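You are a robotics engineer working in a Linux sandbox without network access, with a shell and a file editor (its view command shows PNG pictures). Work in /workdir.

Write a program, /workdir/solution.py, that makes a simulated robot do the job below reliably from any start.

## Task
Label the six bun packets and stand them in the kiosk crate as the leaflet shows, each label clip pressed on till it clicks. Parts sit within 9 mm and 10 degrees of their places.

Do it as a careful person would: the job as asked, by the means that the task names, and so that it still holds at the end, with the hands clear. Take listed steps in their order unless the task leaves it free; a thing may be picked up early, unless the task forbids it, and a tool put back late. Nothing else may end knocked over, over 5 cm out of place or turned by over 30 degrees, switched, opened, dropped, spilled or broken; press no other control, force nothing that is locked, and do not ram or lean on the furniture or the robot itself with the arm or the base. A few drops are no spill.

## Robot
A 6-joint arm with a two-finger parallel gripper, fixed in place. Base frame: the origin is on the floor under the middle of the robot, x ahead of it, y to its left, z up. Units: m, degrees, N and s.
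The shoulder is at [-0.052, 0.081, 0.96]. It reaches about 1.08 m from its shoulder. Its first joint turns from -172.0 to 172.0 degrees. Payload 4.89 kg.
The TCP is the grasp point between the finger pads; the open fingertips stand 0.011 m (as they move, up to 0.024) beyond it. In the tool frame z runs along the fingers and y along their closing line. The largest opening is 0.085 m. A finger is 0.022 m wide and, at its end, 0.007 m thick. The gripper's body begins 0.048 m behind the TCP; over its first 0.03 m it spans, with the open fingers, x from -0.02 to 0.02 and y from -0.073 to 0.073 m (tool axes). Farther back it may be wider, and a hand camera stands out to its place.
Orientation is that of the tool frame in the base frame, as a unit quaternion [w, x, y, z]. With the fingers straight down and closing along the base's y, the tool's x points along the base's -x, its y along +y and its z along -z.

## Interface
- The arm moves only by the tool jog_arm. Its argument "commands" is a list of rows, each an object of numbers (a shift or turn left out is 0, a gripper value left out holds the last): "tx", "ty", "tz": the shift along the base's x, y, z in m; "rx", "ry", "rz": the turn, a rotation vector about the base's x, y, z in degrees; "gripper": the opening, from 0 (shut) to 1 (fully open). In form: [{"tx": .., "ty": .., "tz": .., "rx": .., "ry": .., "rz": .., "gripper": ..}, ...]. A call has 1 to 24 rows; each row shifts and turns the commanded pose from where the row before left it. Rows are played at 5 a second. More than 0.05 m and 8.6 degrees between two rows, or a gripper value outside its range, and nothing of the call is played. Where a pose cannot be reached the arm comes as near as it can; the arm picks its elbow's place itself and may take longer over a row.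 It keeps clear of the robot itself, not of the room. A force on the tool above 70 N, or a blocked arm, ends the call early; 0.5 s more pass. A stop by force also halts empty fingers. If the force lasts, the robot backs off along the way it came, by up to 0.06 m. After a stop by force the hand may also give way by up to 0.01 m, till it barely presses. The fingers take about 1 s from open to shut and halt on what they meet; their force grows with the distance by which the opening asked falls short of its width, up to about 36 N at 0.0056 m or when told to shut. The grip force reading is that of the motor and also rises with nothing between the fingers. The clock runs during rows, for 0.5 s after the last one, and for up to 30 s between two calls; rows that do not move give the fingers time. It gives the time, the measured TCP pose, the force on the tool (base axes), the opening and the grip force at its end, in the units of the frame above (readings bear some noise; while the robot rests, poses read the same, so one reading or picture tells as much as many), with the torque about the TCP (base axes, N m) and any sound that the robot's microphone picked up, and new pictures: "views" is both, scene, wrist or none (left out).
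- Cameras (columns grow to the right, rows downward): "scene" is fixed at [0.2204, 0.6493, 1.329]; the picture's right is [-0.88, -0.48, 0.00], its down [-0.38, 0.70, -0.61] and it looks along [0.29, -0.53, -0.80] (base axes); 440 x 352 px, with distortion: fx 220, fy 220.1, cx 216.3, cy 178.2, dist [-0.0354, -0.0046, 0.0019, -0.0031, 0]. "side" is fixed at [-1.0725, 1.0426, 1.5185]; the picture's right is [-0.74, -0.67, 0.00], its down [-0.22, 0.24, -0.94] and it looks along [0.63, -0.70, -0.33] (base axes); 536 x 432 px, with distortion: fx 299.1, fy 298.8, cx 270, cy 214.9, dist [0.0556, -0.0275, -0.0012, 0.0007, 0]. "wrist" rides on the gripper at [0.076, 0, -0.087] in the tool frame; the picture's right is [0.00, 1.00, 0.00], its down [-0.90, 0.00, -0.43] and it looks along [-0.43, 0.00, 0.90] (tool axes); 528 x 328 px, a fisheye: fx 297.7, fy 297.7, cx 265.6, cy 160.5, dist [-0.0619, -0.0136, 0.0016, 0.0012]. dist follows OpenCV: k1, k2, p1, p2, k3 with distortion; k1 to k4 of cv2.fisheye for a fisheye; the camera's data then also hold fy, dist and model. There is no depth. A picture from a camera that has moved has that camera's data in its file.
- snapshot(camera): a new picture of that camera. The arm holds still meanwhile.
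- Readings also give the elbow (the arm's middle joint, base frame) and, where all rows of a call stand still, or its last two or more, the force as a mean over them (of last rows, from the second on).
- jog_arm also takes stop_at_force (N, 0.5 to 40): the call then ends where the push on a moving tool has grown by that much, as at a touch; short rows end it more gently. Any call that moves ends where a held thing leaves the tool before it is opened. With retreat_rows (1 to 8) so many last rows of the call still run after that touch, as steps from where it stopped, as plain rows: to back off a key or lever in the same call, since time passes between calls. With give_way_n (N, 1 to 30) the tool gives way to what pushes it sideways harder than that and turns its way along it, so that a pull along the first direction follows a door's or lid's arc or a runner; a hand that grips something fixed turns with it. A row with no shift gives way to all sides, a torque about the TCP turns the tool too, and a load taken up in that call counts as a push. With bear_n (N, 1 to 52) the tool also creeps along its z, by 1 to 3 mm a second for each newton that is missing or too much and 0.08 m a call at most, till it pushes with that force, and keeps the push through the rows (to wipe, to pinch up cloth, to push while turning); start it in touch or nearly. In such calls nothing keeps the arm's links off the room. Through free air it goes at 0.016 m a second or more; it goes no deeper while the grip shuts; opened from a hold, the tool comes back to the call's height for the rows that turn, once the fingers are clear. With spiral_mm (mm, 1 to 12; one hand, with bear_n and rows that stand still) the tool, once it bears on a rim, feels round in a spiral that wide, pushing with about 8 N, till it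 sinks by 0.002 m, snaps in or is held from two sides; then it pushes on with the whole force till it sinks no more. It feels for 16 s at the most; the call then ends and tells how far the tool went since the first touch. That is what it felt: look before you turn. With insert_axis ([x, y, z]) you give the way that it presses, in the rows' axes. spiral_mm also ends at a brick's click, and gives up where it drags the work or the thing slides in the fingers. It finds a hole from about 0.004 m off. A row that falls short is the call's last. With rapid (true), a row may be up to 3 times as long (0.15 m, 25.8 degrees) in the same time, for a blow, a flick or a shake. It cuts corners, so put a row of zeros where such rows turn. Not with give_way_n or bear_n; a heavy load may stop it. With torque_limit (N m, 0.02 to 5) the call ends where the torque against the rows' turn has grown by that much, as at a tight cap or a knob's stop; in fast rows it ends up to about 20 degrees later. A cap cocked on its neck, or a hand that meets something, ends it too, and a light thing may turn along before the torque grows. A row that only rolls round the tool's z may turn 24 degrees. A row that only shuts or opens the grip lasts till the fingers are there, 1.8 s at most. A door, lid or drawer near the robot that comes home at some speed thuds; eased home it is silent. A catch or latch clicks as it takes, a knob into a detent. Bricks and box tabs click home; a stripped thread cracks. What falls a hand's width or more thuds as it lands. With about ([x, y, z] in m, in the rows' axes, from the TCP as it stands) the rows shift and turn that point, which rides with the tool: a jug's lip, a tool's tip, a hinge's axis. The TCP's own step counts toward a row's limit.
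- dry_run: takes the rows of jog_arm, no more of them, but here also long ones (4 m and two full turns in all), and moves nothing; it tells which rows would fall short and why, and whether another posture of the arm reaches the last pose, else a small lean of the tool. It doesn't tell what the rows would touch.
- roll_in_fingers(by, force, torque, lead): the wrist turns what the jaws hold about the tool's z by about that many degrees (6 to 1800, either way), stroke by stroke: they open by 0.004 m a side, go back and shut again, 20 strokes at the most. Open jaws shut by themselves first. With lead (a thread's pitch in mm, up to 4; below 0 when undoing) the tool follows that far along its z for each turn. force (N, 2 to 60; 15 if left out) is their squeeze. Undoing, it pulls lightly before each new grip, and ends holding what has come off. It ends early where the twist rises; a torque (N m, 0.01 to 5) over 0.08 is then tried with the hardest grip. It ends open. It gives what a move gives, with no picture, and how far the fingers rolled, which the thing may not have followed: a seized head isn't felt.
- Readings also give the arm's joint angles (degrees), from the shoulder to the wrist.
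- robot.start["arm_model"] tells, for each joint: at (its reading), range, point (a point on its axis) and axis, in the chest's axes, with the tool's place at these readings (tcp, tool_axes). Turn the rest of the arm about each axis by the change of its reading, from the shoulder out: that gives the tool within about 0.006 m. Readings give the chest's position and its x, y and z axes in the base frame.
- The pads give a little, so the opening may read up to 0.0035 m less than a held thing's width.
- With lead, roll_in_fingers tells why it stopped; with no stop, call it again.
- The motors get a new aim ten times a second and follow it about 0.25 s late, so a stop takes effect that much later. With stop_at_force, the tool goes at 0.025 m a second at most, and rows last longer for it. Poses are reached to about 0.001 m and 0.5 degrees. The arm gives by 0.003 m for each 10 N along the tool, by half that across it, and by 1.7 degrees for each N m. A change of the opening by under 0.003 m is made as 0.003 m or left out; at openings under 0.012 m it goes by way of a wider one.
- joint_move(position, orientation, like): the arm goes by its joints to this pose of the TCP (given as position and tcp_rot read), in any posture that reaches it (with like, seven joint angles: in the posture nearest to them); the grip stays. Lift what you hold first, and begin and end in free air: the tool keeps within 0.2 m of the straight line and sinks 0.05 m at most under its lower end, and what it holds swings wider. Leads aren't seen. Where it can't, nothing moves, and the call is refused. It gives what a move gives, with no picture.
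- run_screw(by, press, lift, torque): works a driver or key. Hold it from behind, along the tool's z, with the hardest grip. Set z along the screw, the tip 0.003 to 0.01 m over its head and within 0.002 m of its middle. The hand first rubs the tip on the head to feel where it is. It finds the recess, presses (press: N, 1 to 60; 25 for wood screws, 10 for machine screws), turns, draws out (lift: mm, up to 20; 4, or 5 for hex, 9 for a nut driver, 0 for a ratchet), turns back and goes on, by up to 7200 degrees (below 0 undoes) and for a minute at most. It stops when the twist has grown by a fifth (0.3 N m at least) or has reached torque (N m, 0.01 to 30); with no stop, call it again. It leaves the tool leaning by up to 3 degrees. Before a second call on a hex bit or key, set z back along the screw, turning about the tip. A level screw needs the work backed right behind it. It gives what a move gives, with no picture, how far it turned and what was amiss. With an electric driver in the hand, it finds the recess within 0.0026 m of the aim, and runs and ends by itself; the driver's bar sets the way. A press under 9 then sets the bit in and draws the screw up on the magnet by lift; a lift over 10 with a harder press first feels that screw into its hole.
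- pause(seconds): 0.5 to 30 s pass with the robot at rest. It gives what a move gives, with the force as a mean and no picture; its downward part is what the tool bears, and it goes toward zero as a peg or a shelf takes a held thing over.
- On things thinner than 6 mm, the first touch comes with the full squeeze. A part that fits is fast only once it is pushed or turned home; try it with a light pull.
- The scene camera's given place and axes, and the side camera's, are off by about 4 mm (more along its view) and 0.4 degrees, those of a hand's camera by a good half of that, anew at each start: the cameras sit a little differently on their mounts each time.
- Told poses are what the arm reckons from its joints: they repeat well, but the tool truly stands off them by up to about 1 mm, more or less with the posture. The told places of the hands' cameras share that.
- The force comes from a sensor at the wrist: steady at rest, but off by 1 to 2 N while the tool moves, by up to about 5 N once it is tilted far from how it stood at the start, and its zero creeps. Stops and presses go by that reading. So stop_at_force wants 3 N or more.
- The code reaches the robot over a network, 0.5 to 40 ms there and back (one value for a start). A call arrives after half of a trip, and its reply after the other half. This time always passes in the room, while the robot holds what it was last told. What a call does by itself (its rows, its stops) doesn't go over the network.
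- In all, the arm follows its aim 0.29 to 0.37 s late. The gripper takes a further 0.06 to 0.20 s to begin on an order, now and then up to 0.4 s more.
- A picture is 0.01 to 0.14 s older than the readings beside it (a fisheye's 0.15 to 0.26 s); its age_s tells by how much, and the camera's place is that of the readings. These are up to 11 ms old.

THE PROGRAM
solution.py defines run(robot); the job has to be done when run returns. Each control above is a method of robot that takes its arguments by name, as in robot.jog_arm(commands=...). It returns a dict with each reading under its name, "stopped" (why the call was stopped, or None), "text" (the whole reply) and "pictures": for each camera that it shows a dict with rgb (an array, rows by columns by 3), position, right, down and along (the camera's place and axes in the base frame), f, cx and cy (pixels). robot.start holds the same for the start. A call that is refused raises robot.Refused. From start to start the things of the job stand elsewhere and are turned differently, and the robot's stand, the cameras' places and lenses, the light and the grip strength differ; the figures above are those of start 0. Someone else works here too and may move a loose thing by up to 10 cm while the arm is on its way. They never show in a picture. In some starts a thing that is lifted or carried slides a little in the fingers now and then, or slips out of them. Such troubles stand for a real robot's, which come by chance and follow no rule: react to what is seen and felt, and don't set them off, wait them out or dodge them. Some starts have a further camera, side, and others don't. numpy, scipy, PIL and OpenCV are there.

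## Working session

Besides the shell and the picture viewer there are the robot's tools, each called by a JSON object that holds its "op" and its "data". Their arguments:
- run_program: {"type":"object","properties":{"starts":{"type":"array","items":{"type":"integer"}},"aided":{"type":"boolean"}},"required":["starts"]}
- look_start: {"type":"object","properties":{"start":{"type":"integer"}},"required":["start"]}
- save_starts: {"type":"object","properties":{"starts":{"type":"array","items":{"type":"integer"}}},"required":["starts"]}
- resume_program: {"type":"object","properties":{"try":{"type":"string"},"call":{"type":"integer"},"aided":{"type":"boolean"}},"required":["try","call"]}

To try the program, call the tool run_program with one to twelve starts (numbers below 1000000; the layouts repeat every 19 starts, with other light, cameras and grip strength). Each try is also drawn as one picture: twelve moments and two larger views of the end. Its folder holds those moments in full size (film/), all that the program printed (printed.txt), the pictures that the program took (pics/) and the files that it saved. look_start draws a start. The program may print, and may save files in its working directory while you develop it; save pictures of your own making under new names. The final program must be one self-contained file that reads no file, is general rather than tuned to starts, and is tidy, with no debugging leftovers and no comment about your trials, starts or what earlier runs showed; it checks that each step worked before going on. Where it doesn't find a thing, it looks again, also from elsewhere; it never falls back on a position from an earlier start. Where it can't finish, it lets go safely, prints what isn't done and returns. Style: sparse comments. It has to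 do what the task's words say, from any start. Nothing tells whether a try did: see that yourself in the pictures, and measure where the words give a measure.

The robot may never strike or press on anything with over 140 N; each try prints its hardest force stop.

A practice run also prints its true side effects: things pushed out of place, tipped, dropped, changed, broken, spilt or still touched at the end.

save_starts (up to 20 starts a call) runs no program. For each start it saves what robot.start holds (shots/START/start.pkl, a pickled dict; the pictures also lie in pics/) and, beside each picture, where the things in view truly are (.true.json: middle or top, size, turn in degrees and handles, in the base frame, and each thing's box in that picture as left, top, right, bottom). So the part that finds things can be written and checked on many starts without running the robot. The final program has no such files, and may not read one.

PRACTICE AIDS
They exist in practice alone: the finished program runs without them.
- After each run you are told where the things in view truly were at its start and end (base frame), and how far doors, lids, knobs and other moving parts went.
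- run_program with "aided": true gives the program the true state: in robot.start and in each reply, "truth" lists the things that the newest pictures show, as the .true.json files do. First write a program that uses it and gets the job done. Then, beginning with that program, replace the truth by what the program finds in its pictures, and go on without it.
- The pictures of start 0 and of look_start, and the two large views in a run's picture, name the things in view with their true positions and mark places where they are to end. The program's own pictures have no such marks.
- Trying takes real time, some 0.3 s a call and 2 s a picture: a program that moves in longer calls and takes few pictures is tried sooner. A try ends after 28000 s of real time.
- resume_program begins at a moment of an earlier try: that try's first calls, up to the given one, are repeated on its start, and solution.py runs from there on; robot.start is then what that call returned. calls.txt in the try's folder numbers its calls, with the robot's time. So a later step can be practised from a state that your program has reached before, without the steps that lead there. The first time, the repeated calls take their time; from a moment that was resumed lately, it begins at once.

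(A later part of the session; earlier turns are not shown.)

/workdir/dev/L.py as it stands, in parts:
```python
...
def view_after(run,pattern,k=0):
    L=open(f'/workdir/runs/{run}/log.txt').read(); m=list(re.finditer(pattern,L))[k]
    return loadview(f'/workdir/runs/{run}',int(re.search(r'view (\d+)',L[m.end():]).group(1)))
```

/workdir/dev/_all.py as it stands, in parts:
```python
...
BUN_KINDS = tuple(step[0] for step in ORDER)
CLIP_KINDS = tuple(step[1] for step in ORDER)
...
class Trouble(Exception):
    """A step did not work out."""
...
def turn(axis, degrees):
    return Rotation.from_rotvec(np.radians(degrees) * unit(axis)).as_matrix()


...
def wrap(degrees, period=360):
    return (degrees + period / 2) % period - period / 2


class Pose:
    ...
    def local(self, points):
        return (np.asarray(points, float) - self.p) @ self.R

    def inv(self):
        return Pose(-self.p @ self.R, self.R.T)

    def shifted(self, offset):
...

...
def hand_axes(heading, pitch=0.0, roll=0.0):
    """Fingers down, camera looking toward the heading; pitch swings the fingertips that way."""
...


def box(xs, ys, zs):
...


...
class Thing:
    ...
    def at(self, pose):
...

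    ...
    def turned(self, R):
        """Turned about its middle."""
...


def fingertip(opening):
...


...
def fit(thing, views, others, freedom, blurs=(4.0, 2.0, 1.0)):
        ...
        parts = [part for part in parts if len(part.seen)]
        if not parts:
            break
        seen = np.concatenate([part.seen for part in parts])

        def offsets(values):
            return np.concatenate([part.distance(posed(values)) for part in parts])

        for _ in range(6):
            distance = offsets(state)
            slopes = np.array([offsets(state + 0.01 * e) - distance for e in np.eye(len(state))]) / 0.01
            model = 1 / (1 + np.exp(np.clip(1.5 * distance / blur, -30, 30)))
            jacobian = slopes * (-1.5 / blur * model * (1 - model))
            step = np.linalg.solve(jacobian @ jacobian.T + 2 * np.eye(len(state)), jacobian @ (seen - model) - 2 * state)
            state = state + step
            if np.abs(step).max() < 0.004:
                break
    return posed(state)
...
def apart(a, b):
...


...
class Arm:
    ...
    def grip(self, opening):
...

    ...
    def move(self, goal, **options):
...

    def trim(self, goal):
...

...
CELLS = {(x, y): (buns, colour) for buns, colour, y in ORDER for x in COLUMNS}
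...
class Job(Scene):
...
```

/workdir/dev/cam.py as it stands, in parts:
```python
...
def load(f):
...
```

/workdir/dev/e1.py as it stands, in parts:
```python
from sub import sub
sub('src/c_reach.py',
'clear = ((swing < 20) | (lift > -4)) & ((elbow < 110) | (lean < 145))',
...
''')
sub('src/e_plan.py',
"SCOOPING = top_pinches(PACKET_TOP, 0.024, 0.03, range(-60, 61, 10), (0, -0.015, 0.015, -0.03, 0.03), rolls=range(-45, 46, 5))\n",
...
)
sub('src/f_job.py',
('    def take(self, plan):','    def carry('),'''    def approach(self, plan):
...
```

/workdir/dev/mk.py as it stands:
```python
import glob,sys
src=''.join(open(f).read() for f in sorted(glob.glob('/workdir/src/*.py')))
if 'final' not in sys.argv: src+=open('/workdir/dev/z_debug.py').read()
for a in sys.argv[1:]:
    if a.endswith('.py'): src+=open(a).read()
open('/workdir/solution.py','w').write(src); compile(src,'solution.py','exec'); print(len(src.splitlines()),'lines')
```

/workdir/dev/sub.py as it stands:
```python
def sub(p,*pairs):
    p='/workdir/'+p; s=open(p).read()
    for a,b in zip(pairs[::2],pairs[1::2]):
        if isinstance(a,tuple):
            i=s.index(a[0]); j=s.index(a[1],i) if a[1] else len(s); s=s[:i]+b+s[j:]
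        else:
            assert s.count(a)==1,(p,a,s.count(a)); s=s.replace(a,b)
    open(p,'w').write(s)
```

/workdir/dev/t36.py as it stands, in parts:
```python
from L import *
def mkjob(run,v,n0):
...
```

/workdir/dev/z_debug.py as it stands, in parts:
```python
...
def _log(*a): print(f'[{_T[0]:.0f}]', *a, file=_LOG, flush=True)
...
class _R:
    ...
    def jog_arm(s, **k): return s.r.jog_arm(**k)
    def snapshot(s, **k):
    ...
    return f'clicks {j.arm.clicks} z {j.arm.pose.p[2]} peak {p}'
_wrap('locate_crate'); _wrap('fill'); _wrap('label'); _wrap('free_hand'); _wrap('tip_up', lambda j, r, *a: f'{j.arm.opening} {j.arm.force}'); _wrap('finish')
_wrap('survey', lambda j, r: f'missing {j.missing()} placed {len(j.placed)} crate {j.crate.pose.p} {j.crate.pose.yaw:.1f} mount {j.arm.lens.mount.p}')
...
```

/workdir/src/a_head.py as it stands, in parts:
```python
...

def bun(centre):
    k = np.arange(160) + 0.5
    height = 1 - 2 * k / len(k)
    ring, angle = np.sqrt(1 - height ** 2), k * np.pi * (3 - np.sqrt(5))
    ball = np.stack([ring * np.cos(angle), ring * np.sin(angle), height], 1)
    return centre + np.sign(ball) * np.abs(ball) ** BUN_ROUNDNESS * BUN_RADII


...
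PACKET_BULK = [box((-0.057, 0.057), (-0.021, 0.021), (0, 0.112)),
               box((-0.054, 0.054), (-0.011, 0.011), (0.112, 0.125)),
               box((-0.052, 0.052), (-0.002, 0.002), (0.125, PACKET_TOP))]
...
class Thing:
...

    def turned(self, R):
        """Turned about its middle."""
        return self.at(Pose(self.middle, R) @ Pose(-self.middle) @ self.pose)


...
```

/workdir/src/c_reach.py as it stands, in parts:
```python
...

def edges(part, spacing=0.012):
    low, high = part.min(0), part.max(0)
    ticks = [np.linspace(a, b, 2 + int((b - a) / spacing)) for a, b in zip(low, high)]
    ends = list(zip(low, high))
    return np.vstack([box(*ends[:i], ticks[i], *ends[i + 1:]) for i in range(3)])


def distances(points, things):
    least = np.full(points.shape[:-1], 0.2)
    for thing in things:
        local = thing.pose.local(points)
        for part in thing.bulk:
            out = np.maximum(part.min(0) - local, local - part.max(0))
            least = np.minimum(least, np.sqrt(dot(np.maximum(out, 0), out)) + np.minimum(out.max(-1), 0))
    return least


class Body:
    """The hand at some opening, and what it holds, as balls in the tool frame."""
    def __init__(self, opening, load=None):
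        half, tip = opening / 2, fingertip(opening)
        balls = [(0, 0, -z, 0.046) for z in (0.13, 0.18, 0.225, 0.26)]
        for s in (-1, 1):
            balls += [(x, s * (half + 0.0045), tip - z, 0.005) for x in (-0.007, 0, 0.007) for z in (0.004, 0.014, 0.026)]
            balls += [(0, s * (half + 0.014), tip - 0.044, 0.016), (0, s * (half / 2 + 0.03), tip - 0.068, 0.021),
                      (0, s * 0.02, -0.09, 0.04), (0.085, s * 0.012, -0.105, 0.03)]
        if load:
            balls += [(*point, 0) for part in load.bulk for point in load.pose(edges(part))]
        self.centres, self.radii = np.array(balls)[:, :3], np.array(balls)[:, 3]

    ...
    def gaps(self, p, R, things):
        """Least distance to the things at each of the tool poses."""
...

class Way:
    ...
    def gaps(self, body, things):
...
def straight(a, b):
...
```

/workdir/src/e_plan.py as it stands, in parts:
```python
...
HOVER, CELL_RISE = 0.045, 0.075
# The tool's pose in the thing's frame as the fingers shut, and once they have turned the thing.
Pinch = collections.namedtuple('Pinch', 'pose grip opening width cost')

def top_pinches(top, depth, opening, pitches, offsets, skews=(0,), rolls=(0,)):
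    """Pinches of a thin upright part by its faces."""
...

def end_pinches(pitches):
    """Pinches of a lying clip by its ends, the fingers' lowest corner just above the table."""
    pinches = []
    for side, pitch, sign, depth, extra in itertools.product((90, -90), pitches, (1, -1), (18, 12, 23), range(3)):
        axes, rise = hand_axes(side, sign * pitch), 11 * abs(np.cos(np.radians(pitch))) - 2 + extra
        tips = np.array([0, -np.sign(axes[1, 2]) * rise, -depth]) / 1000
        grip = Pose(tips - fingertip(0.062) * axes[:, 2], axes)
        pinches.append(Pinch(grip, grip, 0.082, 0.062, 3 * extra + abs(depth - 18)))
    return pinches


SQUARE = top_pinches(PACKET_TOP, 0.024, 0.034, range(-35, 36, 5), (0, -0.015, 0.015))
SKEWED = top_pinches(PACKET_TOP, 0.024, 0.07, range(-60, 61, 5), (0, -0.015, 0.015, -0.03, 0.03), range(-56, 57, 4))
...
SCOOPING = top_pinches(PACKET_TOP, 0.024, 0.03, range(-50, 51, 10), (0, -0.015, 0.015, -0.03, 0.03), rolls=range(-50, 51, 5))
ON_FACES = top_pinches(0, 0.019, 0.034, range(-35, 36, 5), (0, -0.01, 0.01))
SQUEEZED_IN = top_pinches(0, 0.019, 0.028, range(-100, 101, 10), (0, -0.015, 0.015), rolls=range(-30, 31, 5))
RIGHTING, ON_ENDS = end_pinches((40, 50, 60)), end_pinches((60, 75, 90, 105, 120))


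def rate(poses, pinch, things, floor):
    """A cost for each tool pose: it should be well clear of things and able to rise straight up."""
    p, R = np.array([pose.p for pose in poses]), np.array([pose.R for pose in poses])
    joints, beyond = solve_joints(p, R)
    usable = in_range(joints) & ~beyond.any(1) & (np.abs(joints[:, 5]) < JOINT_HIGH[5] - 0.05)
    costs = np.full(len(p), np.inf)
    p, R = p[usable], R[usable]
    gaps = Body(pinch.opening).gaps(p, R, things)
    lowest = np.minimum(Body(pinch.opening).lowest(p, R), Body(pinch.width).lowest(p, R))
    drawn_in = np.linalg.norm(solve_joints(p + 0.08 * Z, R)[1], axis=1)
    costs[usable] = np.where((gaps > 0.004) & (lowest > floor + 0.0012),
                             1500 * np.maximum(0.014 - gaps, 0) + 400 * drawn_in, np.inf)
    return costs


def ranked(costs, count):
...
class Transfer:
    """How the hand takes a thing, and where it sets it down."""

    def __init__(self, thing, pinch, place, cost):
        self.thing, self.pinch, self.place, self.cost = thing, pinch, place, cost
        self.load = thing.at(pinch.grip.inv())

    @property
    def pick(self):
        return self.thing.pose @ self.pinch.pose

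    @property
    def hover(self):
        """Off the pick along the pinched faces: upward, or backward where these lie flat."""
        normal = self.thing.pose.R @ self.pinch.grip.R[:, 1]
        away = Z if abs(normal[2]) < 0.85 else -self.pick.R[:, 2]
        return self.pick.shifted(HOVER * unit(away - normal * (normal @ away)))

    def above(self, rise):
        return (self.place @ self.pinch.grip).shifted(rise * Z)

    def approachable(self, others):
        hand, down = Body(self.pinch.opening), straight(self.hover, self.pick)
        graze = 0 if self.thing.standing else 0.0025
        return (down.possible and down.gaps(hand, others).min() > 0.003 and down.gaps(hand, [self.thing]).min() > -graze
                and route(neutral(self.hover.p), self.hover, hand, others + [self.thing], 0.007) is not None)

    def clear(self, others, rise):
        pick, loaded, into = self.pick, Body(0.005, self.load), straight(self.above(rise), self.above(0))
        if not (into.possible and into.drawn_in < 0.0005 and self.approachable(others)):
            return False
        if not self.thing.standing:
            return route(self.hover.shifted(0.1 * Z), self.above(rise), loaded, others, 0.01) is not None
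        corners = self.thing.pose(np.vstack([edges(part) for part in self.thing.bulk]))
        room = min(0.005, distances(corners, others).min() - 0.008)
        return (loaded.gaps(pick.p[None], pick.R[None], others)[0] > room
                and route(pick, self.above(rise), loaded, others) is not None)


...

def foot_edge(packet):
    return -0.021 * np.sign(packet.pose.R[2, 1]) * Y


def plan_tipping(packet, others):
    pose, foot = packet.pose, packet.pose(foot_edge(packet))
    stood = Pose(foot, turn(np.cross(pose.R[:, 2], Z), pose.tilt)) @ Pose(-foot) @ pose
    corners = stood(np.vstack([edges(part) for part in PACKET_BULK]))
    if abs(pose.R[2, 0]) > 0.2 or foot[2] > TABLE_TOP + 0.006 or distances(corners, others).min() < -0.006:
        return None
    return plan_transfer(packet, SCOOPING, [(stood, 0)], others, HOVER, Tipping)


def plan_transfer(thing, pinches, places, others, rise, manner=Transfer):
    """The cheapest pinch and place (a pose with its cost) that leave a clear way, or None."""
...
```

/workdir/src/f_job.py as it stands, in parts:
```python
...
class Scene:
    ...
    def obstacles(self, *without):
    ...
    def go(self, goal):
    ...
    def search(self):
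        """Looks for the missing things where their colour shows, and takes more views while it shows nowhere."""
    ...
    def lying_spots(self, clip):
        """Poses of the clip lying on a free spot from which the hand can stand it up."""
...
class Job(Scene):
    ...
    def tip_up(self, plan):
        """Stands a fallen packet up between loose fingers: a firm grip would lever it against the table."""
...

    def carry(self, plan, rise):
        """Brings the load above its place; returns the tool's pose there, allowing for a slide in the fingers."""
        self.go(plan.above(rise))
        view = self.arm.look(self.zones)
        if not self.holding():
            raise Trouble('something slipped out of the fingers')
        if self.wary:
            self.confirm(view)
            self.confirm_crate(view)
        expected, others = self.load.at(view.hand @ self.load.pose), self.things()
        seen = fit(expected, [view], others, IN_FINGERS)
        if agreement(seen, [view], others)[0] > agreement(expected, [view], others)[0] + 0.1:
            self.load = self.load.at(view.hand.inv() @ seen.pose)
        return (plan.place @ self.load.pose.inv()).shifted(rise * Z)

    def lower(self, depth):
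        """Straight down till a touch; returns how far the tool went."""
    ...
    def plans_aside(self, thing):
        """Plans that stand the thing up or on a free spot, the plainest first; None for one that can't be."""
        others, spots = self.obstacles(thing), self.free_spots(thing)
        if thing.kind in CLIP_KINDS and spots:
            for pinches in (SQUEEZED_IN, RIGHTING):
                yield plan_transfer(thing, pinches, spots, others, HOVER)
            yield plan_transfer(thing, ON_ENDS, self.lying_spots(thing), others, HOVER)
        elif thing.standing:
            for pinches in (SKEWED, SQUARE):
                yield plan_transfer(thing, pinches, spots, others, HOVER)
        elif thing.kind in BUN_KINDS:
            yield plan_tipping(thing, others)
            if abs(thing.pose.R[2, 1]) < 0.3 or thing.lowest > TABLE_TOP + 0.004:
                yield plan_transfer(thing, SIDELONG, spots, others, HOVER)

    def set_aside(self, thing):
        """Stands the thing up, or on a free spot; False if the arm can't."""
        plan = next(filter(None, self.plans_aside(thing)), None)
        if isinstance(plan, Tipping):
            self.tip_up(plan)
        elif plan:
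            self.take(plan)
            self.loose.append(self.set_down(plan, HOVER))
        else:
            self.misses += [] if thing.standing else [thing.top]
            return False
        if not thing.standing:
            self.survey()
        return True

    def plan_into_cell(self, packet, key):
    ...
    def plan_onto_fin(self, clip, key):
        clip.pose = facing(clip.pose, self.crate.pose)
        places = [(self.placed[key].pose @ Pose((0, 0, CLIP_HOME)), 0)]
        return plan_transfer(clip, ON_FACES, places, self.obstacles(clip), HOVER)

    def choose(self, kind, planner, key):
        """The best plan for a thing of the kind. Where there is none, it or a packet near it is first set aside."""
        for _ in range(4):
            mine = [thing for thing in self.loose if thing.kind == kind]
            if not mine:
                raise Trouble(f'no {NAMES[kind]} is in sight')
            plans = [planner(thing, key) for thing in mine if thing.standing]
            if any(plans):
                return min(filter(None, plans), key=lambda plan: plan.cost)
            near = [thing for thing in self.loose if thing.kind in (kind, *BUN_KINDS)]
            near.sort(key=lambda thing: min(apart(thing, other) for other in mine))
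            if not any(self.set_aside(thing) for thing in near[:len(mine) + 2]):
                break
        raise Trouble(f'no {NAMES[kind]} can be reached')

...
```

```bash
cd /workdir/dev; cp -r ../src src_v2; cat > /tmp/e.py <<'E'
from sub import sub
sub('src/c_reach.py',
 ("            balls += [(0, s * (half + 0.014), tip - 0.044, 0.016)", "        if load:"), '''            balls += [(x, s * (half + y), tip - z, radius) for x in (-0.007, 0.007)
                      for y, z, radius in ((0.008, 0.037, 0.009), (0.006, 0.05, 0.011), (0.02, 0.051, 0.011))]
            balls += [(0, s * (half / 2 + 0.03), tip - 0.068, 0.021), (0, s * 0.02, -0.09, 0.04),
                      (0.085, s * 0.012, -0.105, 0.03)]
''')
sub('src/e_plan.py',
 "Pinch = collections.namedtuple('Pinch', 'pose grip opening width cost')", "Pinch = collections.namedtuple('Pinch', 'pose grip opening width cost margin', defaults=(0.004,))",
 "def end_pinches(pitches):", "def end_pinches(pitches, opening=0.082, margin=0.004):",
 "Pinch(grip, grip, 0.082, 0.062, 3 * extra + abs(depth - 18))", "Pinch(grip, grip, opening, 0.062, 3 * extra + abs(depth - 18), margin)",
 "SQUARE = top_pinches", '''def face_presses():
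    """Shut fingertips set on the face of a lying clip."""
    presses, leans = [], (0, -15, 15)
    for up, spin, pitch, roll, offset in itertools.product((1, -1), range(0, 360, 90), leans, leans, (0, -0.012, 0.012)):
        axes = hand_axes(spin, pitch, roll)
        pose = Pose((offset, up * 0.008, -0.015), turn(X, -up * 90)) @ Pose(-fingertip(0) * axes[:, 2], axes)
        presses.append(Pinch(pose, pose, 0, 0, 0.5 * (abs(pitch) + abs(roll)) + 500 * abs(offset), 0.002))
    return presses


SQUARE = top_pinches''',
 "ON_FACES = top_pinches(0, 0.019, 0.034, range(-35, 36, 5), (0, -0.01, 0.01))", "ON_FACES = [top_pinches(0, 0.019, opening, range(-35, 36, 5), (0, -0.01, 0.01)) for opening in (0.034, 0.02)]",
 "SQUEEZED_IN = top_pinches(0, 0.019, 0.028,", "SQUEEZED_IN = top_pinches(0, 0.019, 0.024,",
 "end_pinches((60, 75, 90, 105, 120))\n", "end_pinches((60, 75, 90, 105, 120))\nTIGHT_ON_ENDS, PRESSING = end_pinches((75, 85, 95, 105), 0.071, 0.0005), face_presses()\n",
 "np.where((gaps > 0.004) &", "np.where((gaps > pinch.margin) &",
 "down.gaps(hand, others).min() > 0.003 and", "down.gaps(hand, others).min() > self.pinch.margin - 0.001\n                and",
 "def foot_edge(packet):", '''class Dragging(Transfer):
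    """How shut fingertips slide a lying clip to where there is room to grip it."""

    def clear(self, others, rise):
        way = straight(self.pick, self.above(0))
        corners = self.load.pose(np.vstack([edges(part) for part in self.load.bulk]))
        room = distances(way.p[:, None] + corners @ way.R.transpose(0, 2, 1), others).min(1)
        return (way.possible and room.min() > min(room[0] - 0.001, 0) and room[-1] > 0.002
                and way.gaps(Body(0), others).min() > self.pinch.margin and self.approachable(others))


def plan_dragging(clip, others, frame):
    turns = (0, wrap(frame.yaw - clip.pose.yaw, 180))
    shifts = box(np.arange(-0.06, 0.061, 0.002), np.arange(-0.024, 0.025, 0.004), (0,)) @ frame.R.T
    spots = [clip.turned(turn(Z, angle)).pose.shifted(shift) for angle in turns for shift in shifts]
    spots = [spot for spot in spots if distances(spot(np.vstack(clip.bulk)), others).min() > 0.002]
    if not spots:
        return None
    costs = np.min([rate([spot @ pinch.pose for spot in spots], pinch, others, clip.lowest)
                    for pinch in TIGHT_ON_ENDS if pinch.cost == 3], 0)
    costs = 3 * costs + [300 * np.linalg.norm(spot.p - clip.pose.p) for spot in spots]
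    return plan_transfer(clip, PRESSING, [(spots[i], costs[i]) for i in ranked(costs, 60)], others, 0, Dragging)


def foot_edge(packet):''')
sub('src/f_job.py',
 "        return plan_transfer(clip, ON_FACES, places, self.obstacles(clip), HOVER)\n",
 "        plans = (plan_transfer(clip, pinches, places, self.obstacles(clip), HOVER) for pinches in ON_FACES)\n        return next(filter(None, plans), None)\n",
 "            yield plan_transfer(thing, ON_ENDS, self.lying_spots(thing), others, HOVER)\n",
 "            if not thing.standing:\n                spots = self.lying_spots(thing)\n                for pinches in (ON_ENDS, TIGHT_ON_ENDS):\n"
 "                    yield plan_transfer(thing, pinches, spots, others, HOVER)\n                yield plan_dragging(thing, others, self.crate.pose)\n",
 "            self.tip_up(plan)\n        elif plan:", "            self.tip_up(plan)\n        elif isinstance(plan, Dragging):\n            self.drag(plan)\n        elif plan:",
 "    def carry(self, plan, rise):", '''    def drag(self, plan):
        arm = self.arm
        arm.grip(0)
        self.go(plan.hover)
        arm.trim(plan.hover)
        if abs(self.lower(HOVER + 0.008) - HOVER) < 0.009:
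            arm.move(plan.place @ plan.thing.pose.inv() @ arm.pose, bear_n=5)
        arm.move(arm.pose.shifted(HOVER * Z))

    def carry(self, plan, rise):''',
 "        for _ in range(4):\n            mine", "        for _ in range(6):\n            mine",
 "            near = [thing for thing in self.loose if thing.kind in (kind, *BUN_KINDS)]\n            near.sort(key=lambda thing: min(apart(thing, other) for other in mine))\n            if not any(self.set_aside(thing) for thing in near[:len(mine) + 2]):",
 "            near = {thing: min(apart(thing, other) for other in mine) for thing in self.loose if thing.kind in (kind, *BUN_KINDS)}\n            if not any(self.set_aside(thing) for thing in sorted(near, key=near.get) if near[thing] < 0.25):")
E
python3 -c "
import sys; sys.path.insert(0,'.'); exec(open('/tmp/e.py').read())"
cat > t43.py <<'E'
from t36 import *
run='028_start46'; L=open(f'/workdir/runs/{run}/log.txt').read(); n0=int(re.search(r'label something slipped.*?view (\d+)',L,re.S).group(1))
v=view_after(run,r'\[541\] label'); t=[t for t in v.loose if not t.standing][0]
sc=mkjob(run,v,n0); sc.crate=[x for x in v.things if x.kind=='wood'][0]; sc.loose=[x for x in v.things if x is not sc.crate]; C=sc.crate.pose
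print(C.local(t.middle),wrap(t.pose.yaw-C.yaw,180)); t0p=t.pose
rng=np.random.default_rng(0)
for n in range(9):
    if n:
        while True:
            t.pose=t0p; t.pose=t.turned(turn(Z,rng.choice([0,180])+rng.normal()*8)).pose
            goal=C((rng.choice([-1,1])*rng.uniform(0.036,0.102),rng.choice([0,-0.072])+rng.uniform(-0.0135,0.0135),0))
            t.pose=t.pose.shifted((goal-t.middle)*(1,1,0))
            if distances(t.pose(np.vstack(t.bulk)),[sc.crate]).min()>-0.0005: break
    out=[]
    for it in range(3):
        t0=time.time(); p=next(filter(None,sc.plans_aside(t)),None); out.append(f"{(C.local(t.middle)[:2]*1000).round()} {wrap(t.pose.yaw-C.yaw,180):.0f} {type(p).__name__} {p.pinch.opening if p else ''} {p.cost if p else 0:.0f} ({time.time()-t0:.0f}s)")
        if not isinstance(p,Dragging): break
        t.pose=p.place
    print(' -> '.join(out))
E
python3 t43.py
```

```text
[-0.0641  0.0091  0.0119] 4.764230136131289
[-64.   9.] 5 Transfer 0.071 23 (3s)
[39.  8.] 4 NoneType  0 (5s)
[ 84. -71.] 8 Dragging 0 54 (4s) -> [ 60. -71.] 0 Transfer 0.071 20 (3s)
[ 36. -13.] -0 NoneType  0 (5s)
[93.  1.] -5 NoneType  0 (5s)
[ 79. -75.] 1 Dragging 0 60 (5s) -> [ 61. -75.] 1 Transfer 0.071 19 (3s)
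[ 71. -77.] 3 Dragging 0 56 (4s) -> [ 61. -73.] 0 Transfer 0.071 19 (3s)
[-98. -70.] 4 NoneType  0 (5s)
[ 58. -75.] 17 NoneType  0 (6s)
```

```bash
cd /workdir/dev; cat > t44.py <<'E'
from t36 import *
import collections
run='028_start46'; L=open(f'/workdir/runs/{run}/log.txt').read(); n0=int(re.search(r'label something slipped.*?view (\d+)',L,re.S).group(1))
v=view_after(run,r'\[541\] label'); t=[t for t in v.loose if not t.standing][0]
sc=mkjob(run,v,n0); sc.crate=[x for x in v.things if x.kind=='wood'][0]; sc.loose=[x for x in v.things if x is not sc.crate]; C=sc.crate.pose
t0p=t.pose
for u,w,a in ((39,8,4),(36,-13,0),(93,1,-5),(-98,-70,4),(58,-75,17)):
  for flip in (0,180):
    t.pose=t0p; t.pose=t.turned(turn(Z,a-4.76+flip)).pose; t.pose=t.pose.shifted((C((u/1000,w/1000,0))-t.middle)*(1,1,0)); others=sc.obstacles(t); clip=t; frame=C
    turns = (0, wrap(frame.yaw - clip.pose.yaw, 180))
    shifts = box(np.arange(-0.06, 0.061, 0.002), np.arange(-0.024, 0.025, 0.004), (0,)) @ frame.R.T
    spots = [clip.turned(turn(Z, angle)).pose.shifted(shift) for angle in turns for shift in shifts]
    spots = [spot for spot in spots if distances(spot(np.vstack(clip.bulk)), others).min() > 0.002]
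    costs = np.min([rate([spot @ pinch.pose for spot in spots], pinch, others, clip.lowest) for pinch in TIGHT_ON_ENDS if pinch.cost == 3], 0)
    c=rate([t.pose@p.pose for p in PRESSING],PRESSING[0],others,t.lowest)
    best=ranked(costs,60); why=collections.Counter()
    for k in ranked(c+[p.cost for p in PRESSING],8):
        for j in best[:5]:
            s=Dragging(t,PRESSING[k],spots[j],0); way=straight(s.pick,s.above(0)); corners = s.load.pose(np.vstack([edges(part) for part in s.load.bulk]))
            room = distances(way.p[:, None] + corners @ way.R.transpose(0, 2, 1), others).min(1)
            why[tuple(map(int,(way.possible,room.min() > min(room[0] - 0.001, 0),room[-1]>0.002,way.gaps(Body(0), others).min()>0.002,s.approachable(others))))]+=1
    print((u,w,a,flip),len(spots),'targets',np.isfinite(costs).sum(),[(C.local(clip.at(spots[j]).middle)[:2]*1000).round() for j in best[:2]],'presses',np.isfinite(c).sum(),dict(why))
E
python3 t44.py
```

```text
(39, 8, 4, 0) 589 targets 305 [array([-7.,  8.]), array([11.,  8.])] presses 24 {(1, 0, 0, 0, 1): 39, (1, 0, 0, 1, 1): 1}
(39, 8, 4, 180) 589 targets 297 [array([-17.,  -4.]), array([-15.,  -4.])] presses 33 {(1, 0, 0, 0, 1): 40}
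(36, -13, 0, 0) 832 targets 366 [array([-18.,   3.]), array([-18.,   3.])] presses 14 {(1, 0, 0, 0, 1): 24, (1, 1, 0, 0, 1): 16}
(36, -13, 0, 180) 832 targets 352 [array([-16.,  -5.]), array([-16.,  -5.])] presses 23 {(1, 1, 0, 0, 1): 16, (1, 0, 0, 0, 1): 24}
(93, 1, -5, 0) 506 targets 267 [array([135.,   1.]), array([135.,  -3.])] presses 20 {(1, 0, 0, 0, 1): 40}
(93, 1, -5, 180) 506 targets 266 [array([131.,  -7.]), array([133.,  -7.])] presses 30 {(1, 0, 0, 0, 1): 40}
(-98, -70, 4, 0) 531 targets 298 [array([-142.,  -66.]), array([-140.,  -66.])] presses 13 {(1, 0, 0, 0, 1): 40}
(-98, -70, 4, 180) 531 targets 309 [array([-132.,  -82.]), array([-140.,  -82.])] presses 26 {(1, 0, 0, 0, 1): 40}
(58, -75, 17, 0) 346 targets 108 [array([  4., -67.]), array([ 14., -67.])] presses 30 {(1, 0, 0, 0, 1): 38, (1, 0, 0, 1, 1): 2}
(58, -75, 17, 180) 389 targets 105 [array([ 10., -79.]), array([  2., -79.])] presses 15 {(1, 0, 0, 0, 1): 37, (1, 0, 0, 1, 1): 3}
```

```bash
cd /workdir/dev; cat > /tmp/e.py <<'E'
from sub import sub
sub('src/e_plan.py',
 ("        corners = self.load.pose(np.vstack([edges(part) for part in self.load.bulk]))", "    if not spots:"), '''        return way.possible and way.gaps(Body(0), others).min() > self.pinch.margin and self.approachable(others)


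def plan_dragging(clip, others, frame):
    shifts = box(np.arange(-0.06, 0.061, 0.002), np.arange(-0.024, 0.025, 0.004), (0,)) @ frame.R.T
    spots, start = [], clip.rim
    for turned in (clip, clip.turned(turn(Z, wrap(frame.yaw - clip.pose.yaw, 180)))):
        steps = turned.rim + shifts[:, None] - start
        room = np.array([distances(start + share * steps, others).min(1) for share in np.linspace(0, 1, 6)])
        free = (room.min(0) > np.minimum(room[0], 0) - 0.001) & (room[-1] > 0.002)
        spots += [turned.pose.shifted(shift) for shift in shifts[free]]
''',
 "        corners = self.thing.pose(np.vstack([edges(part) for part in self.thing.bulk]))\n        room = min(0.005, distances(corners, others).min() - 0.008)", "        room = min(0.005, distances(self.thing.rim, others).min() - 0.008)",
 "    corners = stood(np.vstack([edges(part) for part in PACKET_BULK]))\n", "",
 "distances(corners, others).min() < -0.006", "distances(packet.at(stood).rim, others).min() < -0.006")
sub('src/c_reach.py', ("def edges(part", "def distances"), "",
 "            balls += [(*point, 0) for part in load.bulk for point in load.pose(edges(part))]", "            balls += [(*point, 0) for point in load.rim]")
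sub('src/a_head.py', "def bun(centre):", '''def edges(part, spacing=0.012):
    low, high = part.min(0), part.max(0)
    ticks = [np.linspace(a, b, 2 + int((b - a) / spacing)) for a, b in zip(low, high)]
    ends = list(zip(low, high))
    return np.vstack([box(*ends[:i], ticks[i], *ends[i + 1:]) for i in range(3)])


def bun(centre):''',
 "    def turned(self, R):", '''    @property
    def rim(self):
        """Points along all its edges."""
        return self.pose(np.vstack([edges(part) for part in self.bulk]))

    def turned(self, R):''')
E
python3 -c "
import sys; sys.path.insert(0,'.'); exec(open('/tmp/e.py').read())"; sed -i 's/range(9)/range(14)/' t43.py; python3 t43.py; grep -nE " 48[0-9]\.[0-9] s" ../runs/028_start46/calls.txt
```

```text
[-0.0641  0.0091  0.0119] 4.764230136131289
[-64.   9.] 5 Transfer 0.071 23 (3s)
[39.  8.] 4 Dragging 0 52 (8s) -> [61.  0.] 0 Transfer 0.071 19 (3s)
[ 84. -71.] 8 Dragging 0 54 (6s) -> [ 60. -71.] 0 Transfer 0.071 20 (4s)
[ 36. -13.] -0 Dragging 0 68 (7s) -> [60. -5.] -0 Transfer 0.071 20 (3s)
[93.  1.] -5 Dragging 0 56 (6s) -> [61.  1.] -0 Transfer 0.071 20 (3s)
[ 79. -75.] 1 Dragging 0 60 (6s) -> [ 61. -75.] 1 Transfer 0.071 19 (3s)
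[ 71. -77.] 3 Dragging 0 56 (6s) -> [ 61. -73.] 0 Transfer 0.071 19 (3s)
[-98. -70.] 4 Dragging 0 67 (6s) -> [-60. -74.] 4 Transfer 0.071 23 (3s)
[ 58. -75.] 17 Dragging 0 52 (7s) -> [ 60. -71.] 0 Transfer 0.071 20 (3s)
[-66. -79.] 8 Dragging 0 57 (8s) -> [-60. -75.] 0 Transfer 0.071 20 (3s)
[ 49. -11.] -1 Dragging 0 60 (7s) -> [61.  1.] -0 Transfer 0.071 20 (3s)
[-69.   3.] -0 Dragging 0 50 (6s) -> [-61.   3.] -0 Transfer 0.071 20 (3s)
[ 66. -65.] -6 Transfer 0.071 32 (3s)
[-88.   6.] 6 Dragging 0 71 (7s) -> [-60.   2.] 0 Transfer 0.071 20 (3s)
267:267 480.6 s jog_arm
268:268 485.3 s jog_arm
269:269 487.5 s jog_arm
```

```bash
cd /workdir/dev; cat > incell.py <<'E'


# ======== IN-CELL HOOK (development only): drops the first clip into an empty cell, then stops after one label
_rng = [None]; _done = []
_carry = Job.carry
def _tcarry(self, plan, rise):
    if _done or self.load.kind in BUN_KINDS: return _carry(self, plan, rise)
    _done.append(1); rng = np.random.default_rng(int(self.arm.robot.start['pictures']['wrist']['rgb'].sum()) + 1)
    goal = self.crate.pose @ Pose((rng.choice([-1, 1]) * rng.uniform(0.04, 0.098), rng.choice([0, -0.072]) + rng.uniform(-0.01, 0.01), rng.uniform(0.12, 0.22)), turn(X, 15)) @ self.load.pose.inv()
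    self.go(goal); self.arm.grip(0.05); _log('   DROP', self.load.kind, self.crate.pose.local(self.arm.pose.p)); self.arm.grip(0)
    raise Trouble('dropped on purpose')
Job.carry = _tcarry
def _steps(self):
    a, b = list(CELLS)[:2]
    return [(s, k) for s, d, k in ((self.fill, self.placed, a), (self.fill, self.placed, b), (self.label, self.labelled, a)) if k not in d]
Job.open_steps = _steps
Job.finish = lambda self: None
_choose = Job.choose
def _ch(self, kind, planner, key):
    for _ in range(6):
        ts = [t for t in self.loose if t.kind == kind and kind in CLIP_KINDS and (not t.standing or t.lowest < 0.755 and t.lowest > 0.744)]
        if not ts or not self.set_aside(ts[0]): break
    return _choose(self, kind, planner, key)
Job.choose = _ch
E
sed -i "s/_wrap('locate_crate');/_wrap('locate_crate'); _wrap('drag', lambda j, r, *a: f'{j.arm.force}');/" z_debug.py; cd ..; python3 dev/mk.py dev/incell.py
```

```text
1754 lines
```

{"op": "run_program", "data": {"starts": [5,6,14,2], "aided": true}}

```text
start 5: the program ran to its end; ended at 724 s after 385 calls; force stops 0; side effects: none; picture: runs/029_start5/film.png
truly, at the start (base frame, m): golden bun packet middle [0.406, 0.802, 0.819], turned -177.0 degrees; golden bun packet middle [0.684, 0.521, 0.819], turned 110.0 degrees; sugared bun packet middle [0.646, 0.766, 0.819], turned -156.0 degrees; sugared bun packet middle [0.137, 0.753, 0.819], turned 41.0 degrees; cocoa bun packet middle [0.128, 0.61, 0.819], turned -102.0 degrees; cocoa bun packet middle [0.64, 0.659, 0.819], turned -25.0 degrees; red label clip middle [0.449, 0.466, 0.777], turned 2.0 degrees; red label clip middle [0.221, 0.459, 0.777], turned 2.0 degrees; green label clip middle [0.145, 0.456, 0.777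], turned 2.0 degrees; green label clip middle [0.373, 0.464, 0.777], turned 2.0 degrees; blue label clip middle [0.297, 0.461, 0.777], turned 2.0 degrees; blue label clip middle [0.525, 0.469, 0.777], turned 2.0 degrees; label rail middle [0.335, 0.463, 0.765], turned 2.0 degrees; wooden kiosk crate middle [0.385, 0.645, 0.776], turned 0.0 degrees
truly, at the end (base frame, m): golden bun packet middle [0.406, 0.802, 0.819], turned -177.0 degrees; golden bun packet middle [0.684, 0.521, 0.819], turned 110.0 degrees; sugared bun packet middle [0.646, 0.766, 0.819], turned -156.0 degrees; sugared bun packet middle [0.137, 0.753, 0.819], turned 41.0 degrees; cocoa bun packet middle [0.457, 0.716, 0.827], turned -180.0 degrees; cocoa bun packet middle [0.316, 0.716, 0.827], turned 0.0 degrees; red label clip middle [0.449, 0.466, 0.777], turned 2.0 degrees; red label clip middle [0.221, 0.459, 0.777], turned 2.0 degrees; green label clip middle [0.145, 0.456, 0.777], turned 2.0 degrees; green label clip middle [0.373, 0.464, 0.777], turned 2.0 degrees; blue label clip middle [0.457, 0.648, 0.752], turned -6.0 degrees; blue label clip middle [0.457, 0.716, 0.893], turned 0.0 degrees; wooden kiosk crate middle [0.385, 0.645, 0.776], turned 0.0 degrees; leaflet middle [0.342, 0.944, 0.873], turned -1.0 degrees; label rail middle [0.335, 0.462, 0.765], turned 2.0 degrees

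start 6: the program ran to its end; ended at 713 s after 388 calls; force stops 0; side effects: none; picture: runs/029_start6/film.png
truly, at the start (base frame, m): golden bun packet middle [0.664, 0.546, 0.819], turned 151.0 degrees; golden bun packet middle [0.851, 0.411, 0.819], turned 133.0 degrees; sugared bun packet middle [0.993, 0.179, 0.819], turned -56.0 degrees; sugared bun packet middle [0.586, 0.473, 0.819], turned -82.0 degrees; cocoa bun packet middle [0.47, 0.429, 0.819], turned 128.0 degrees; cocoa bun packet middle [0.934, 0.104, 0.819], turned -48.0 degrees; red label clip middle [0.728, 0.057, 0.777], turned -42.0 degrees; red label clip middle [0.56, 0.211, 0.777], turned -42.0 degrees; green label clip middle [0.504, 0.262, 0.777], turned -42.0 degrees; green label clip middle [0.672, 0.109, 0.777], turned -42.0 degrees; blue label clip middle [0.616, 0.16, 0.777], turned -42.0 degrees; blue label clip middle [0.784, 0.006, 0.777], turned -42.0 degrees; red sticker middle [0.317, 0.6, 0.815], turned -45.0 degrees; label feeder middle [0.351, 0.634, 0.777], turned -45.0 degrees
truly, at the end (base frame, m): golden bun packet middle [0.664, 0.546, 0.819], turned 151.0 degrees; golden bun packet middle [0.851, 0.411, 0.819], turned 133.0 degrees; sugared bun packet middle [0.993, 0.179, 0.819], turned -56.0 degrees; sugared bun packet middle [0.586, 0.473, 0.819], turned -82.0 degrees; cocoa bun packet middle [0.864, 0.292, 0.827], turned 135.0 degrees; cocoa bun packet middle [0.766, 0.389, 0.827], turned -45.0 degrees; red label clip middle [0.728, 0.057, 0.777], turned -42.0 degrees; red label clip middle [0.56, 0.211, 0.777], turned -42.0 degrees; green label clip middle [0.504, 0.262, 0.777], turned -42.0 degrees; green label clip middle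 [0.672, 0.109, 0.777], turned -42.0 degrees; blue label clip middle [0.744, 0.202, 0.752], turned -50.0 degrees; blue label clip middle [0.864, 0.292, 0.893], turned -45.0 degrees; wooden kiosk crate middle [0.764, 0.29, 0.776], turned -45.0 degrees; leaflet middle [1.006, 0.504, 0.873], turned -41.0 degrees; label rail middle [0.644, 0.134, 0.765], turned -42.0 degrees

start 14: the program ran to its end; ended at 243 s after 136 calls; force stops 0; side effects: none; picture: runs/029_start14/film.png
truly, at the start (base frame, m): golden bun packet middle [0.691, 0.596, 0.819], turned 111.0 degrees; golden bun packet middle [0.856, -0.004, 0.819], turned -81.0 degrees; sugared bun packet middle [0.962, 0.175, 0.819], turned -18.0 degrees; sugared bun packet middle [0.511, 0.498, 0.819], turned -48.0 degrees; cocoa bun packet middle [0.555, 0.377, 0.819], turned -124.0 degrees; cocoa bun packet middle [0.892, 0.09, 0.819], turned -47.0 degrees; red label clip middle [0.7, 0.003, 0.777], turned -43.0 degrees; red label clip middle [0.532, 0.157, 0.777], turned -43.0 degrees; green label clip middle [0.476, 0.208, 0.777], turned -43.0 degrees; green label clip middle [0.644, 0.054, 0.777], turned -43.0 degrees; blue label clip middle [0.588, 0.106, 0.777], turned -43.0 degrees; blue label clip middle [0.756, -0.049, 0.777], turned -43.0 degrees; red sticker middle [0.281, 0.564, 0.815], turned -45.0 degrees; label feeder middle [0.315, 0.598, 0.777], turned -45.0 degrees; gift box right inner wall middle [0.187, 0.655, 0.741], turned to 0.0 degrees (shut 90.0, open 0.0); wooden kiosk crate middle [0.728, 0.255, 0.776], turned -45.0 degrees
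truly, at the end (base frame, m): golden bun packet middle [0.691, 0.596, 0.819], turned 111.0 degrees; golden bun packet middle [0.856, -0.004, 0.819], turned -81.0 degrees; sugared bun packet middle [0.962, 0.175, 0.819], turned -18.0 degrees; sugared bun packet middle [0.511, 0.498, 0.819], turned -48.0 degrees; cocoa bun packet middle [0.73, 0.355, 0.827], turned 135.0 degrees; cocoa bun packet middle [0.829, 0.258, 0.827], turned -46.0 degrees; red label clip middle [0.7, 0.003, 0.777], turned -43.0 degrees; red label clip middle [0.532, 0.157, 0.777], turned -43.0 degrees; green label clip middle [0.476, 0.209, 0.777], turned -43.0 degrees; green label clip middle [0.644, 0.054, 0.777], turned -43.0 degrees; blue label clip middle [0.722, 0.143, 0.763], turned -51.0 degrees; blue label clip middle [0.829, 0.258, 0.893], turned -45.0 degrees; wooden kiosk crate middle [0.728, 0.255, 0.776], turned -45.0 degrees; leaflet middle [0.956, 0.45, 0.873], turned -45.0 degrees; label rail middle [0.616, 0.08, 0.765], turned -43.0 degrees
truly, parts that move: gift box right inner wall turns from 90 (shut) to 0 (open) degrees: 0 at the start, 0 to 0 on the way, 0 at the end

start 2: the program ran to its end; ended at 362 s after 218 calls; force stops 0; side effects: none; picture: runs/029_start2/film.png
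truly, at the start (base frame, m): golden bun packet middle [0.728, 0.583, 0.819], turned 145.0 degrees; golden bun packet middle [0.948, -0.022, 0.819], turned -128.0 degrees; sugared bun packet middle [1.058, 0.169, 0.819], turned -32.0 degrees; sugared bun packet middle [0.702, 0.472, 0.819], turned 142.0 degrees; cocoa bun packet middle [0.603, 0.391, 0.819], turned -30.0 degrees; cocoa bun packet middle [0.991, 0.115, 0.819], turned -50.0 degrees; red label clip middle [0.771, 0.06, 0.777], turned -47.0 degrees; red label clip middle [0.614, 0.226, 0.777], turned -47.0 degrees; green label clip middle [0.562, 0.281, 0.777], turned -47.0 degrees; green label clip middle [0.718, 0.115, 0.777], turned -47.0 degrees; blue label clip middle [0.666, 0.17, 0.777], turned -47.0 degrees; blue label clip middle [0.823, 0.005, 0.777], turned -47.0 degrees; label rail middle [0.692, 0.143, 0.765], turned -47.0 degrees
truly, at the end (base frame, m): golden bun packet middle [0.728, 0.583, 0.819], turned 145.0 degrees; golden bun packet middle [0.948, -0.022, 0.819], turned -128.0 degrees; sugared bun packet middle [1.058, 0.169, 0.819], turned -32.0 degrees; sugared bun packet middle [0.702, 0.472, 0.819], turned 142.0 degrees; cocoa bun packet middle [0.932, 0.292, 0.827], turned -45.0 degrees; cocoa bun packet middle [0.836, 0.39, 0.827], turned -45.0 degrees; red label clip middle [0.77, 0.06, 0.777], turned -47.0 degrees; red label clip middle [0.614, 0.225, 0.777], turned -47.0 degrees; green label clip middle [0.562, 0.281, 0.777], turned -47.0 degrees; green label clip middle [0.718, 0.115, 0.777], turned -47.0 degrees; blue label clip middle [0.873, 0.242, 0.763], turned -52.0 degrees; blue label clip middle [0.932, 0.292, 0.893], turned -45.0 degrees; wooden kiosk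 crate middle [0.834, 0.29, 0.776], turned -45.0 degrees; leaflet middle [1.073, 0.498, 0.873], turned -44.0 degrees; label rail middle [0.692, 0.143, 0.765], turned -47.0 degrees
```

```bash
cd /workdir; for s in 5 6 14 2; do echo == $s; sed -n '/DROP/,$p' runs/029_start$s/log.txt | grep -E "!!|OFF|set_aside|> examine|drag|reply|back_off|DROP|> lower" | grep -v "heard: snap" | grep -vE "!! (fill|label|set_aside)|> set_aside True|\] set_aside"| cut -c1-175 | head -12; done
```

```text
== 5
[142]    DROP blue [0.0686 0.0023 0.1327]
[154]    OFF blue label clip [0.467, 0.643, 0.752] yaw -6.0 tilt 94 by 0.186
[203]   -> examine True missing [] last ['blue@[0.466 0.627 0.751] TILT 95 z [-0.11 -0.99 -0.08]'] [0.4675 0.6424 0.7519] 
[212] drag blue@[0.466 0.627 0.751] TILT 95 z [-0.11 -0.99 -0.08] pitch 90 open 0 mis 0 cost 52 to [0.445 0.627 0.751]
[228]   -> lower 0.0493 of 0.053 F [-0.1  0.3  0.9] 
[232]   -> drag [ 0.   0.2 -0.2] 
[286]   -> examine True missing [] last ['blue@[0.464 0.628 0.751] TILT 95 z [-0.12 -0.99 -0.08]'] [0.4657 0.6424 0.7519] 
[286] drag blue@[0.464 0.628 0.751] TILT 95 z [-0.12 -0.99 -0.08] pitch 90 open 0 mis 0 cost 52 to [0.446 0.627 0.751]
[309]   -> lower 0.0490 of 0.053 F [-0.1  0.7  1.4] 
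[312]   -> drag [-0.2  0.3 -0.7] 
[318]    OFF blue label clip [0.464, 0.643, 0.752] yaw -7.0 tilt 94 by 0.002
[367]   -> examine True missing [] last ['blue@[0.463 0.628 0.751] TILT 95 z [-0.12 -0.99 -0.08]'] [0.4644 0.6426 0.7519] 
== 6
[133]    DROP blue [ 0.0497 -0.0767  0.2133]
[145]    OFF blue label clip [0.744, 0.202, 0.752] yaw -50.0 tilt 94 by 0.203
[192]   -> examine True missing [] last ['blue@[0.756 0.212 0.751] TILT 95 z [ 0.76  0.64 -0.08]'] [0.7446 0.2023 0.7519] 
[202] drag blue@[0.756 0.212 0.751] TILT 95 z [ 0.76  0.64 -0.08] pitch 90 open 0 mis 0 cost 49 to [0.767 0.207 0.751]
[220]   -> lower 0.0501 of 0.053 F [-0.2  0.1  0. ] 
[223]   -> drag [ 0.   0.2 -0.4] 
[276]   -> examine True missing [] last ['blue@[0.756 0.212 0.751] TILT 95 z [ 0.77  0.64 -0.08]'] [0.7445 0.2023 0.7519] 
[276] drag blue@[0.756 0.212 0.751] TILT 95 z [ 0.77  0.64 -0.08] pitch 90 open 0 mis 0 cost 49 to [0.766 0.207 0.751]
[300]   -> lower 0.0503 of 0.053 F [0.  0.3 1. ] 
[303]   -> drag [-0.1  0.3 -0.1] 
[357]   -> examine True missing [] last ['blue@[0.756 0.212 0.751] TILT 95 z [ 0.77  0.64 -0.08]'] [0.7445 0.2021 0.7519] 
[357] drag blue@[0.756 0.212 0.751] TILT 95 z [ 0.77  0.64 -0.08] pitch 90 open 0 mis 0 cost 49 to [0.766 0.207 0.751]
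== 14
[137]    DROP blue [ 0.047  -0.0716  0.1974]
[148]    OFF blue label clip [0.722, 0.143, 0.763] yaw -51.0 tilt 0 by 0.196
[195]   -> examine True missing [] last ['blue@[0.722 0.141 0.778]'] [0.7217 0.1411 0.763 ] 
[206]   -> set_aside False 
[236]   -> lower 0.0431 of 0.050 F [-0.3  0.   2.6] 
== 2
[134]    DROP blue [0.0363 0.002  0.1316]
[145]    OFF blue label clip [0.873, 0.242, 0.763] yaw -52.0 tilt 0 by 0.244
[191]   -> examine True missing [] last ['blue@[0.873 0.241 0.778]'] [0.8732 0.241  0.763 ] 
[201]   -> set_aside False 
[219]    reply ['stopped in row 4: the held thing left the tool; the commanded pose is now the measured one'] [0.816  0.0104 0.8884] [ 0.9 -1.5 -1.7]
[219]   !! carry something slipped out of the fingers
[226]    OFF blue label clip [0.821, 0.006, 0.777] yaw -46.0 tilt 0 by 0.241
[273]   -> examine True missing ['blue'] last ['blue@[0.821 0.005 0.793]'] [0.8207 0.0055 0.7777] 
[298]   -> examine True missing [] last ['blue@[0.873 0.241 0.778]'] [0.873  0.2411 0.763 ] 
[307]   -> set_aside False 
[335]   -> lower 0.0436 of 0.050 F [ 0.5 -1.7 -0.6] 
[346]   -> lower 0.0047 of 0.012 F [ 0.6 -1.6 -0.5] 
```

```bash
cd /workdir; grep -E " 2(1[5-9]|2[0-3])\.[0-9] s" runs/029_start6/calls.txt; cat > solution.py <<'E'
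import numpy as np
def run(robot):
    def clip():
        t = robot.snapshot(camera='wrist').get('truth') or []
        return [(q['centre'], q['yaw']) for q in t if q['name'].startswith('blue') and q['centre'][2] < 0.76]
    def jog(rows, **k):
        r = robot.jog_arm(commands=rows, **k); print(r['position'], r['wrist_force'], r['stopped'], clip()); return r
    print(robot.start['position'], robot.start['wrist_force'], clip())
    d = dict(tx=0.0021, ty=-0.0021); b = dict(tx=-0.0021, ty=0.0021); z = dict(tx=0)
    jog([dict(tz=-0.003), z, z]); jog([d] * 5 + [z]); jog([b] * 5 + [z])
    jog([dict(tz=-0.004), z, z]); jog([d] * 5 + [z]); jog([b] * 5 + [z])
E
```

```text
116 215.4 s jog_arm
117 219.9 s jog_arm
118 221.3 s jog_arm
119 223.0 s jog_arm
```

{"op": "resume_program", "data": {"try": "029_start6", "call": 117, "aided": true}}

```text
start 6: the program ran to its end; ended at 230 s after 13 calls; force stops 0; side effects: clip cocoa is still touched; picture: runs/030_start6/film.png
truly, at the start (base frame, m): golden bun packet middle [0.664, 0.546, 0.819], turned 151.0 degrees; golden bun packet middle [0.851, 0.411, 0.819], turned 133.0 degrees; sugared bun packet middle [0.993, 0.179, 0.819], turned -56.0 degrees; sugared bun packet middle [0.586, 0.473, 0.819], turned -82.0 degrees; cocoa bun packet middle [0.47, 0.429, 0.819], turned 128.0 degrees; cocoa bun packet middle [0.934, 0.104, 0.819], turned -48.0 degrees; red label clip middle [0.728, 0.057, 0.777], turned -42.0 degrees; red label clip middle [0.56, 0.211, 0.777], turned -42.0 degrees; green label clip middle [0.504, 0.262, 0.777], turned -42.0 degrees; green label clip middle [0.672, 0.109, 0.777], turned -42.0 degrees; blue label clip middle [0.616, 0.16, 0.777], turned -42.0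 degrees; blue label clip middle [0.784, 0.006, 0.777], turned -42.0 degrees; red sticker middle [0.317, 0.6, 0.815], turned -45.0 degrees; label feeder middle [0.351, 0.634, 0.777], turned -45.0 degrees
truly, at the end (base frame, m): golden bun packet middle [0.664, 0.546, 0.819], turned 151.0 degrees; golden bun packet middle [0.851, 0.411, 0.819], turned 133.0 degrees; sugared bun packet middle [0.993, 0.179, 0.819], turned -56.0 degrees; sugared bun packet middle [0.586, 0.473, 0.819], turned -82.0 degrees; cocoa bun packet middle [0.864, 0.292, 0.827], turned 135.0 degrees; cocoa bun packet middle [0.766, 0.389, 0.827], turned -45.0 degrees; red label clip middle [0.728, 0.057, 0.777], turned -42.0 degrees; red label clip middle [0.56, 0.211, 0.777], turned -42.0 degrees; green label clip middle [0.504, 0.262, 0.777], turned -42.0 degrees; green label clip middle [0.672, 0.109, 0.777], turned -42.0 degrees; blue label clip middle [0.74, 0.203, 0.752], turned -50.0 degrees; blue label clip middle [0.784, 0.006, 0.777], turned -42.0 degrees; wooden kiosk crate middle [0.764, 0.29, 0.776], turned -45.0 degrees; label rail middle [0.644, 0.134, 0.765], turned -42.0 degrees; leaflet middle [1.006, 0.504, 0.873], turned -41.0 degrees
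[0.7467, 0.2046, 0.7803] [-0.2, 0.1, 0.0] [([0.744, 0.202, 0.752], -50.0)]
[0.7468, 0.2045, 0.7799] [-1.8, 0.1, 6.0] None [([0.744, 0.202, 0.752], -50.0)]
[0.7568, 0.1955, 0.7797] [-1.9, 3.2, 6.3] None [([0.745, 0.201, 0.752], -50.0)]
[0.7487, 0.2039, 0.7798] [2.0, -1.8, 5.1] None [([0.742, 0.202, 0.752], -50.0)]
[0.7485, 0.2041, 0.7795] [2.1, -1.4, 11.4] None [([0.742, 0.203, 0.752], -50.0)]
[0.7569, 0.1967, 0.779] [-4.1, 5.1, 12.9] None [([0.743, 0.202, 0.752], -50.0)]
[0.7494, 0.2035, 0.7793] [4.0, -3.5, 10.5] None [([0.74, 0.203, 0.752], -50.0)]
```

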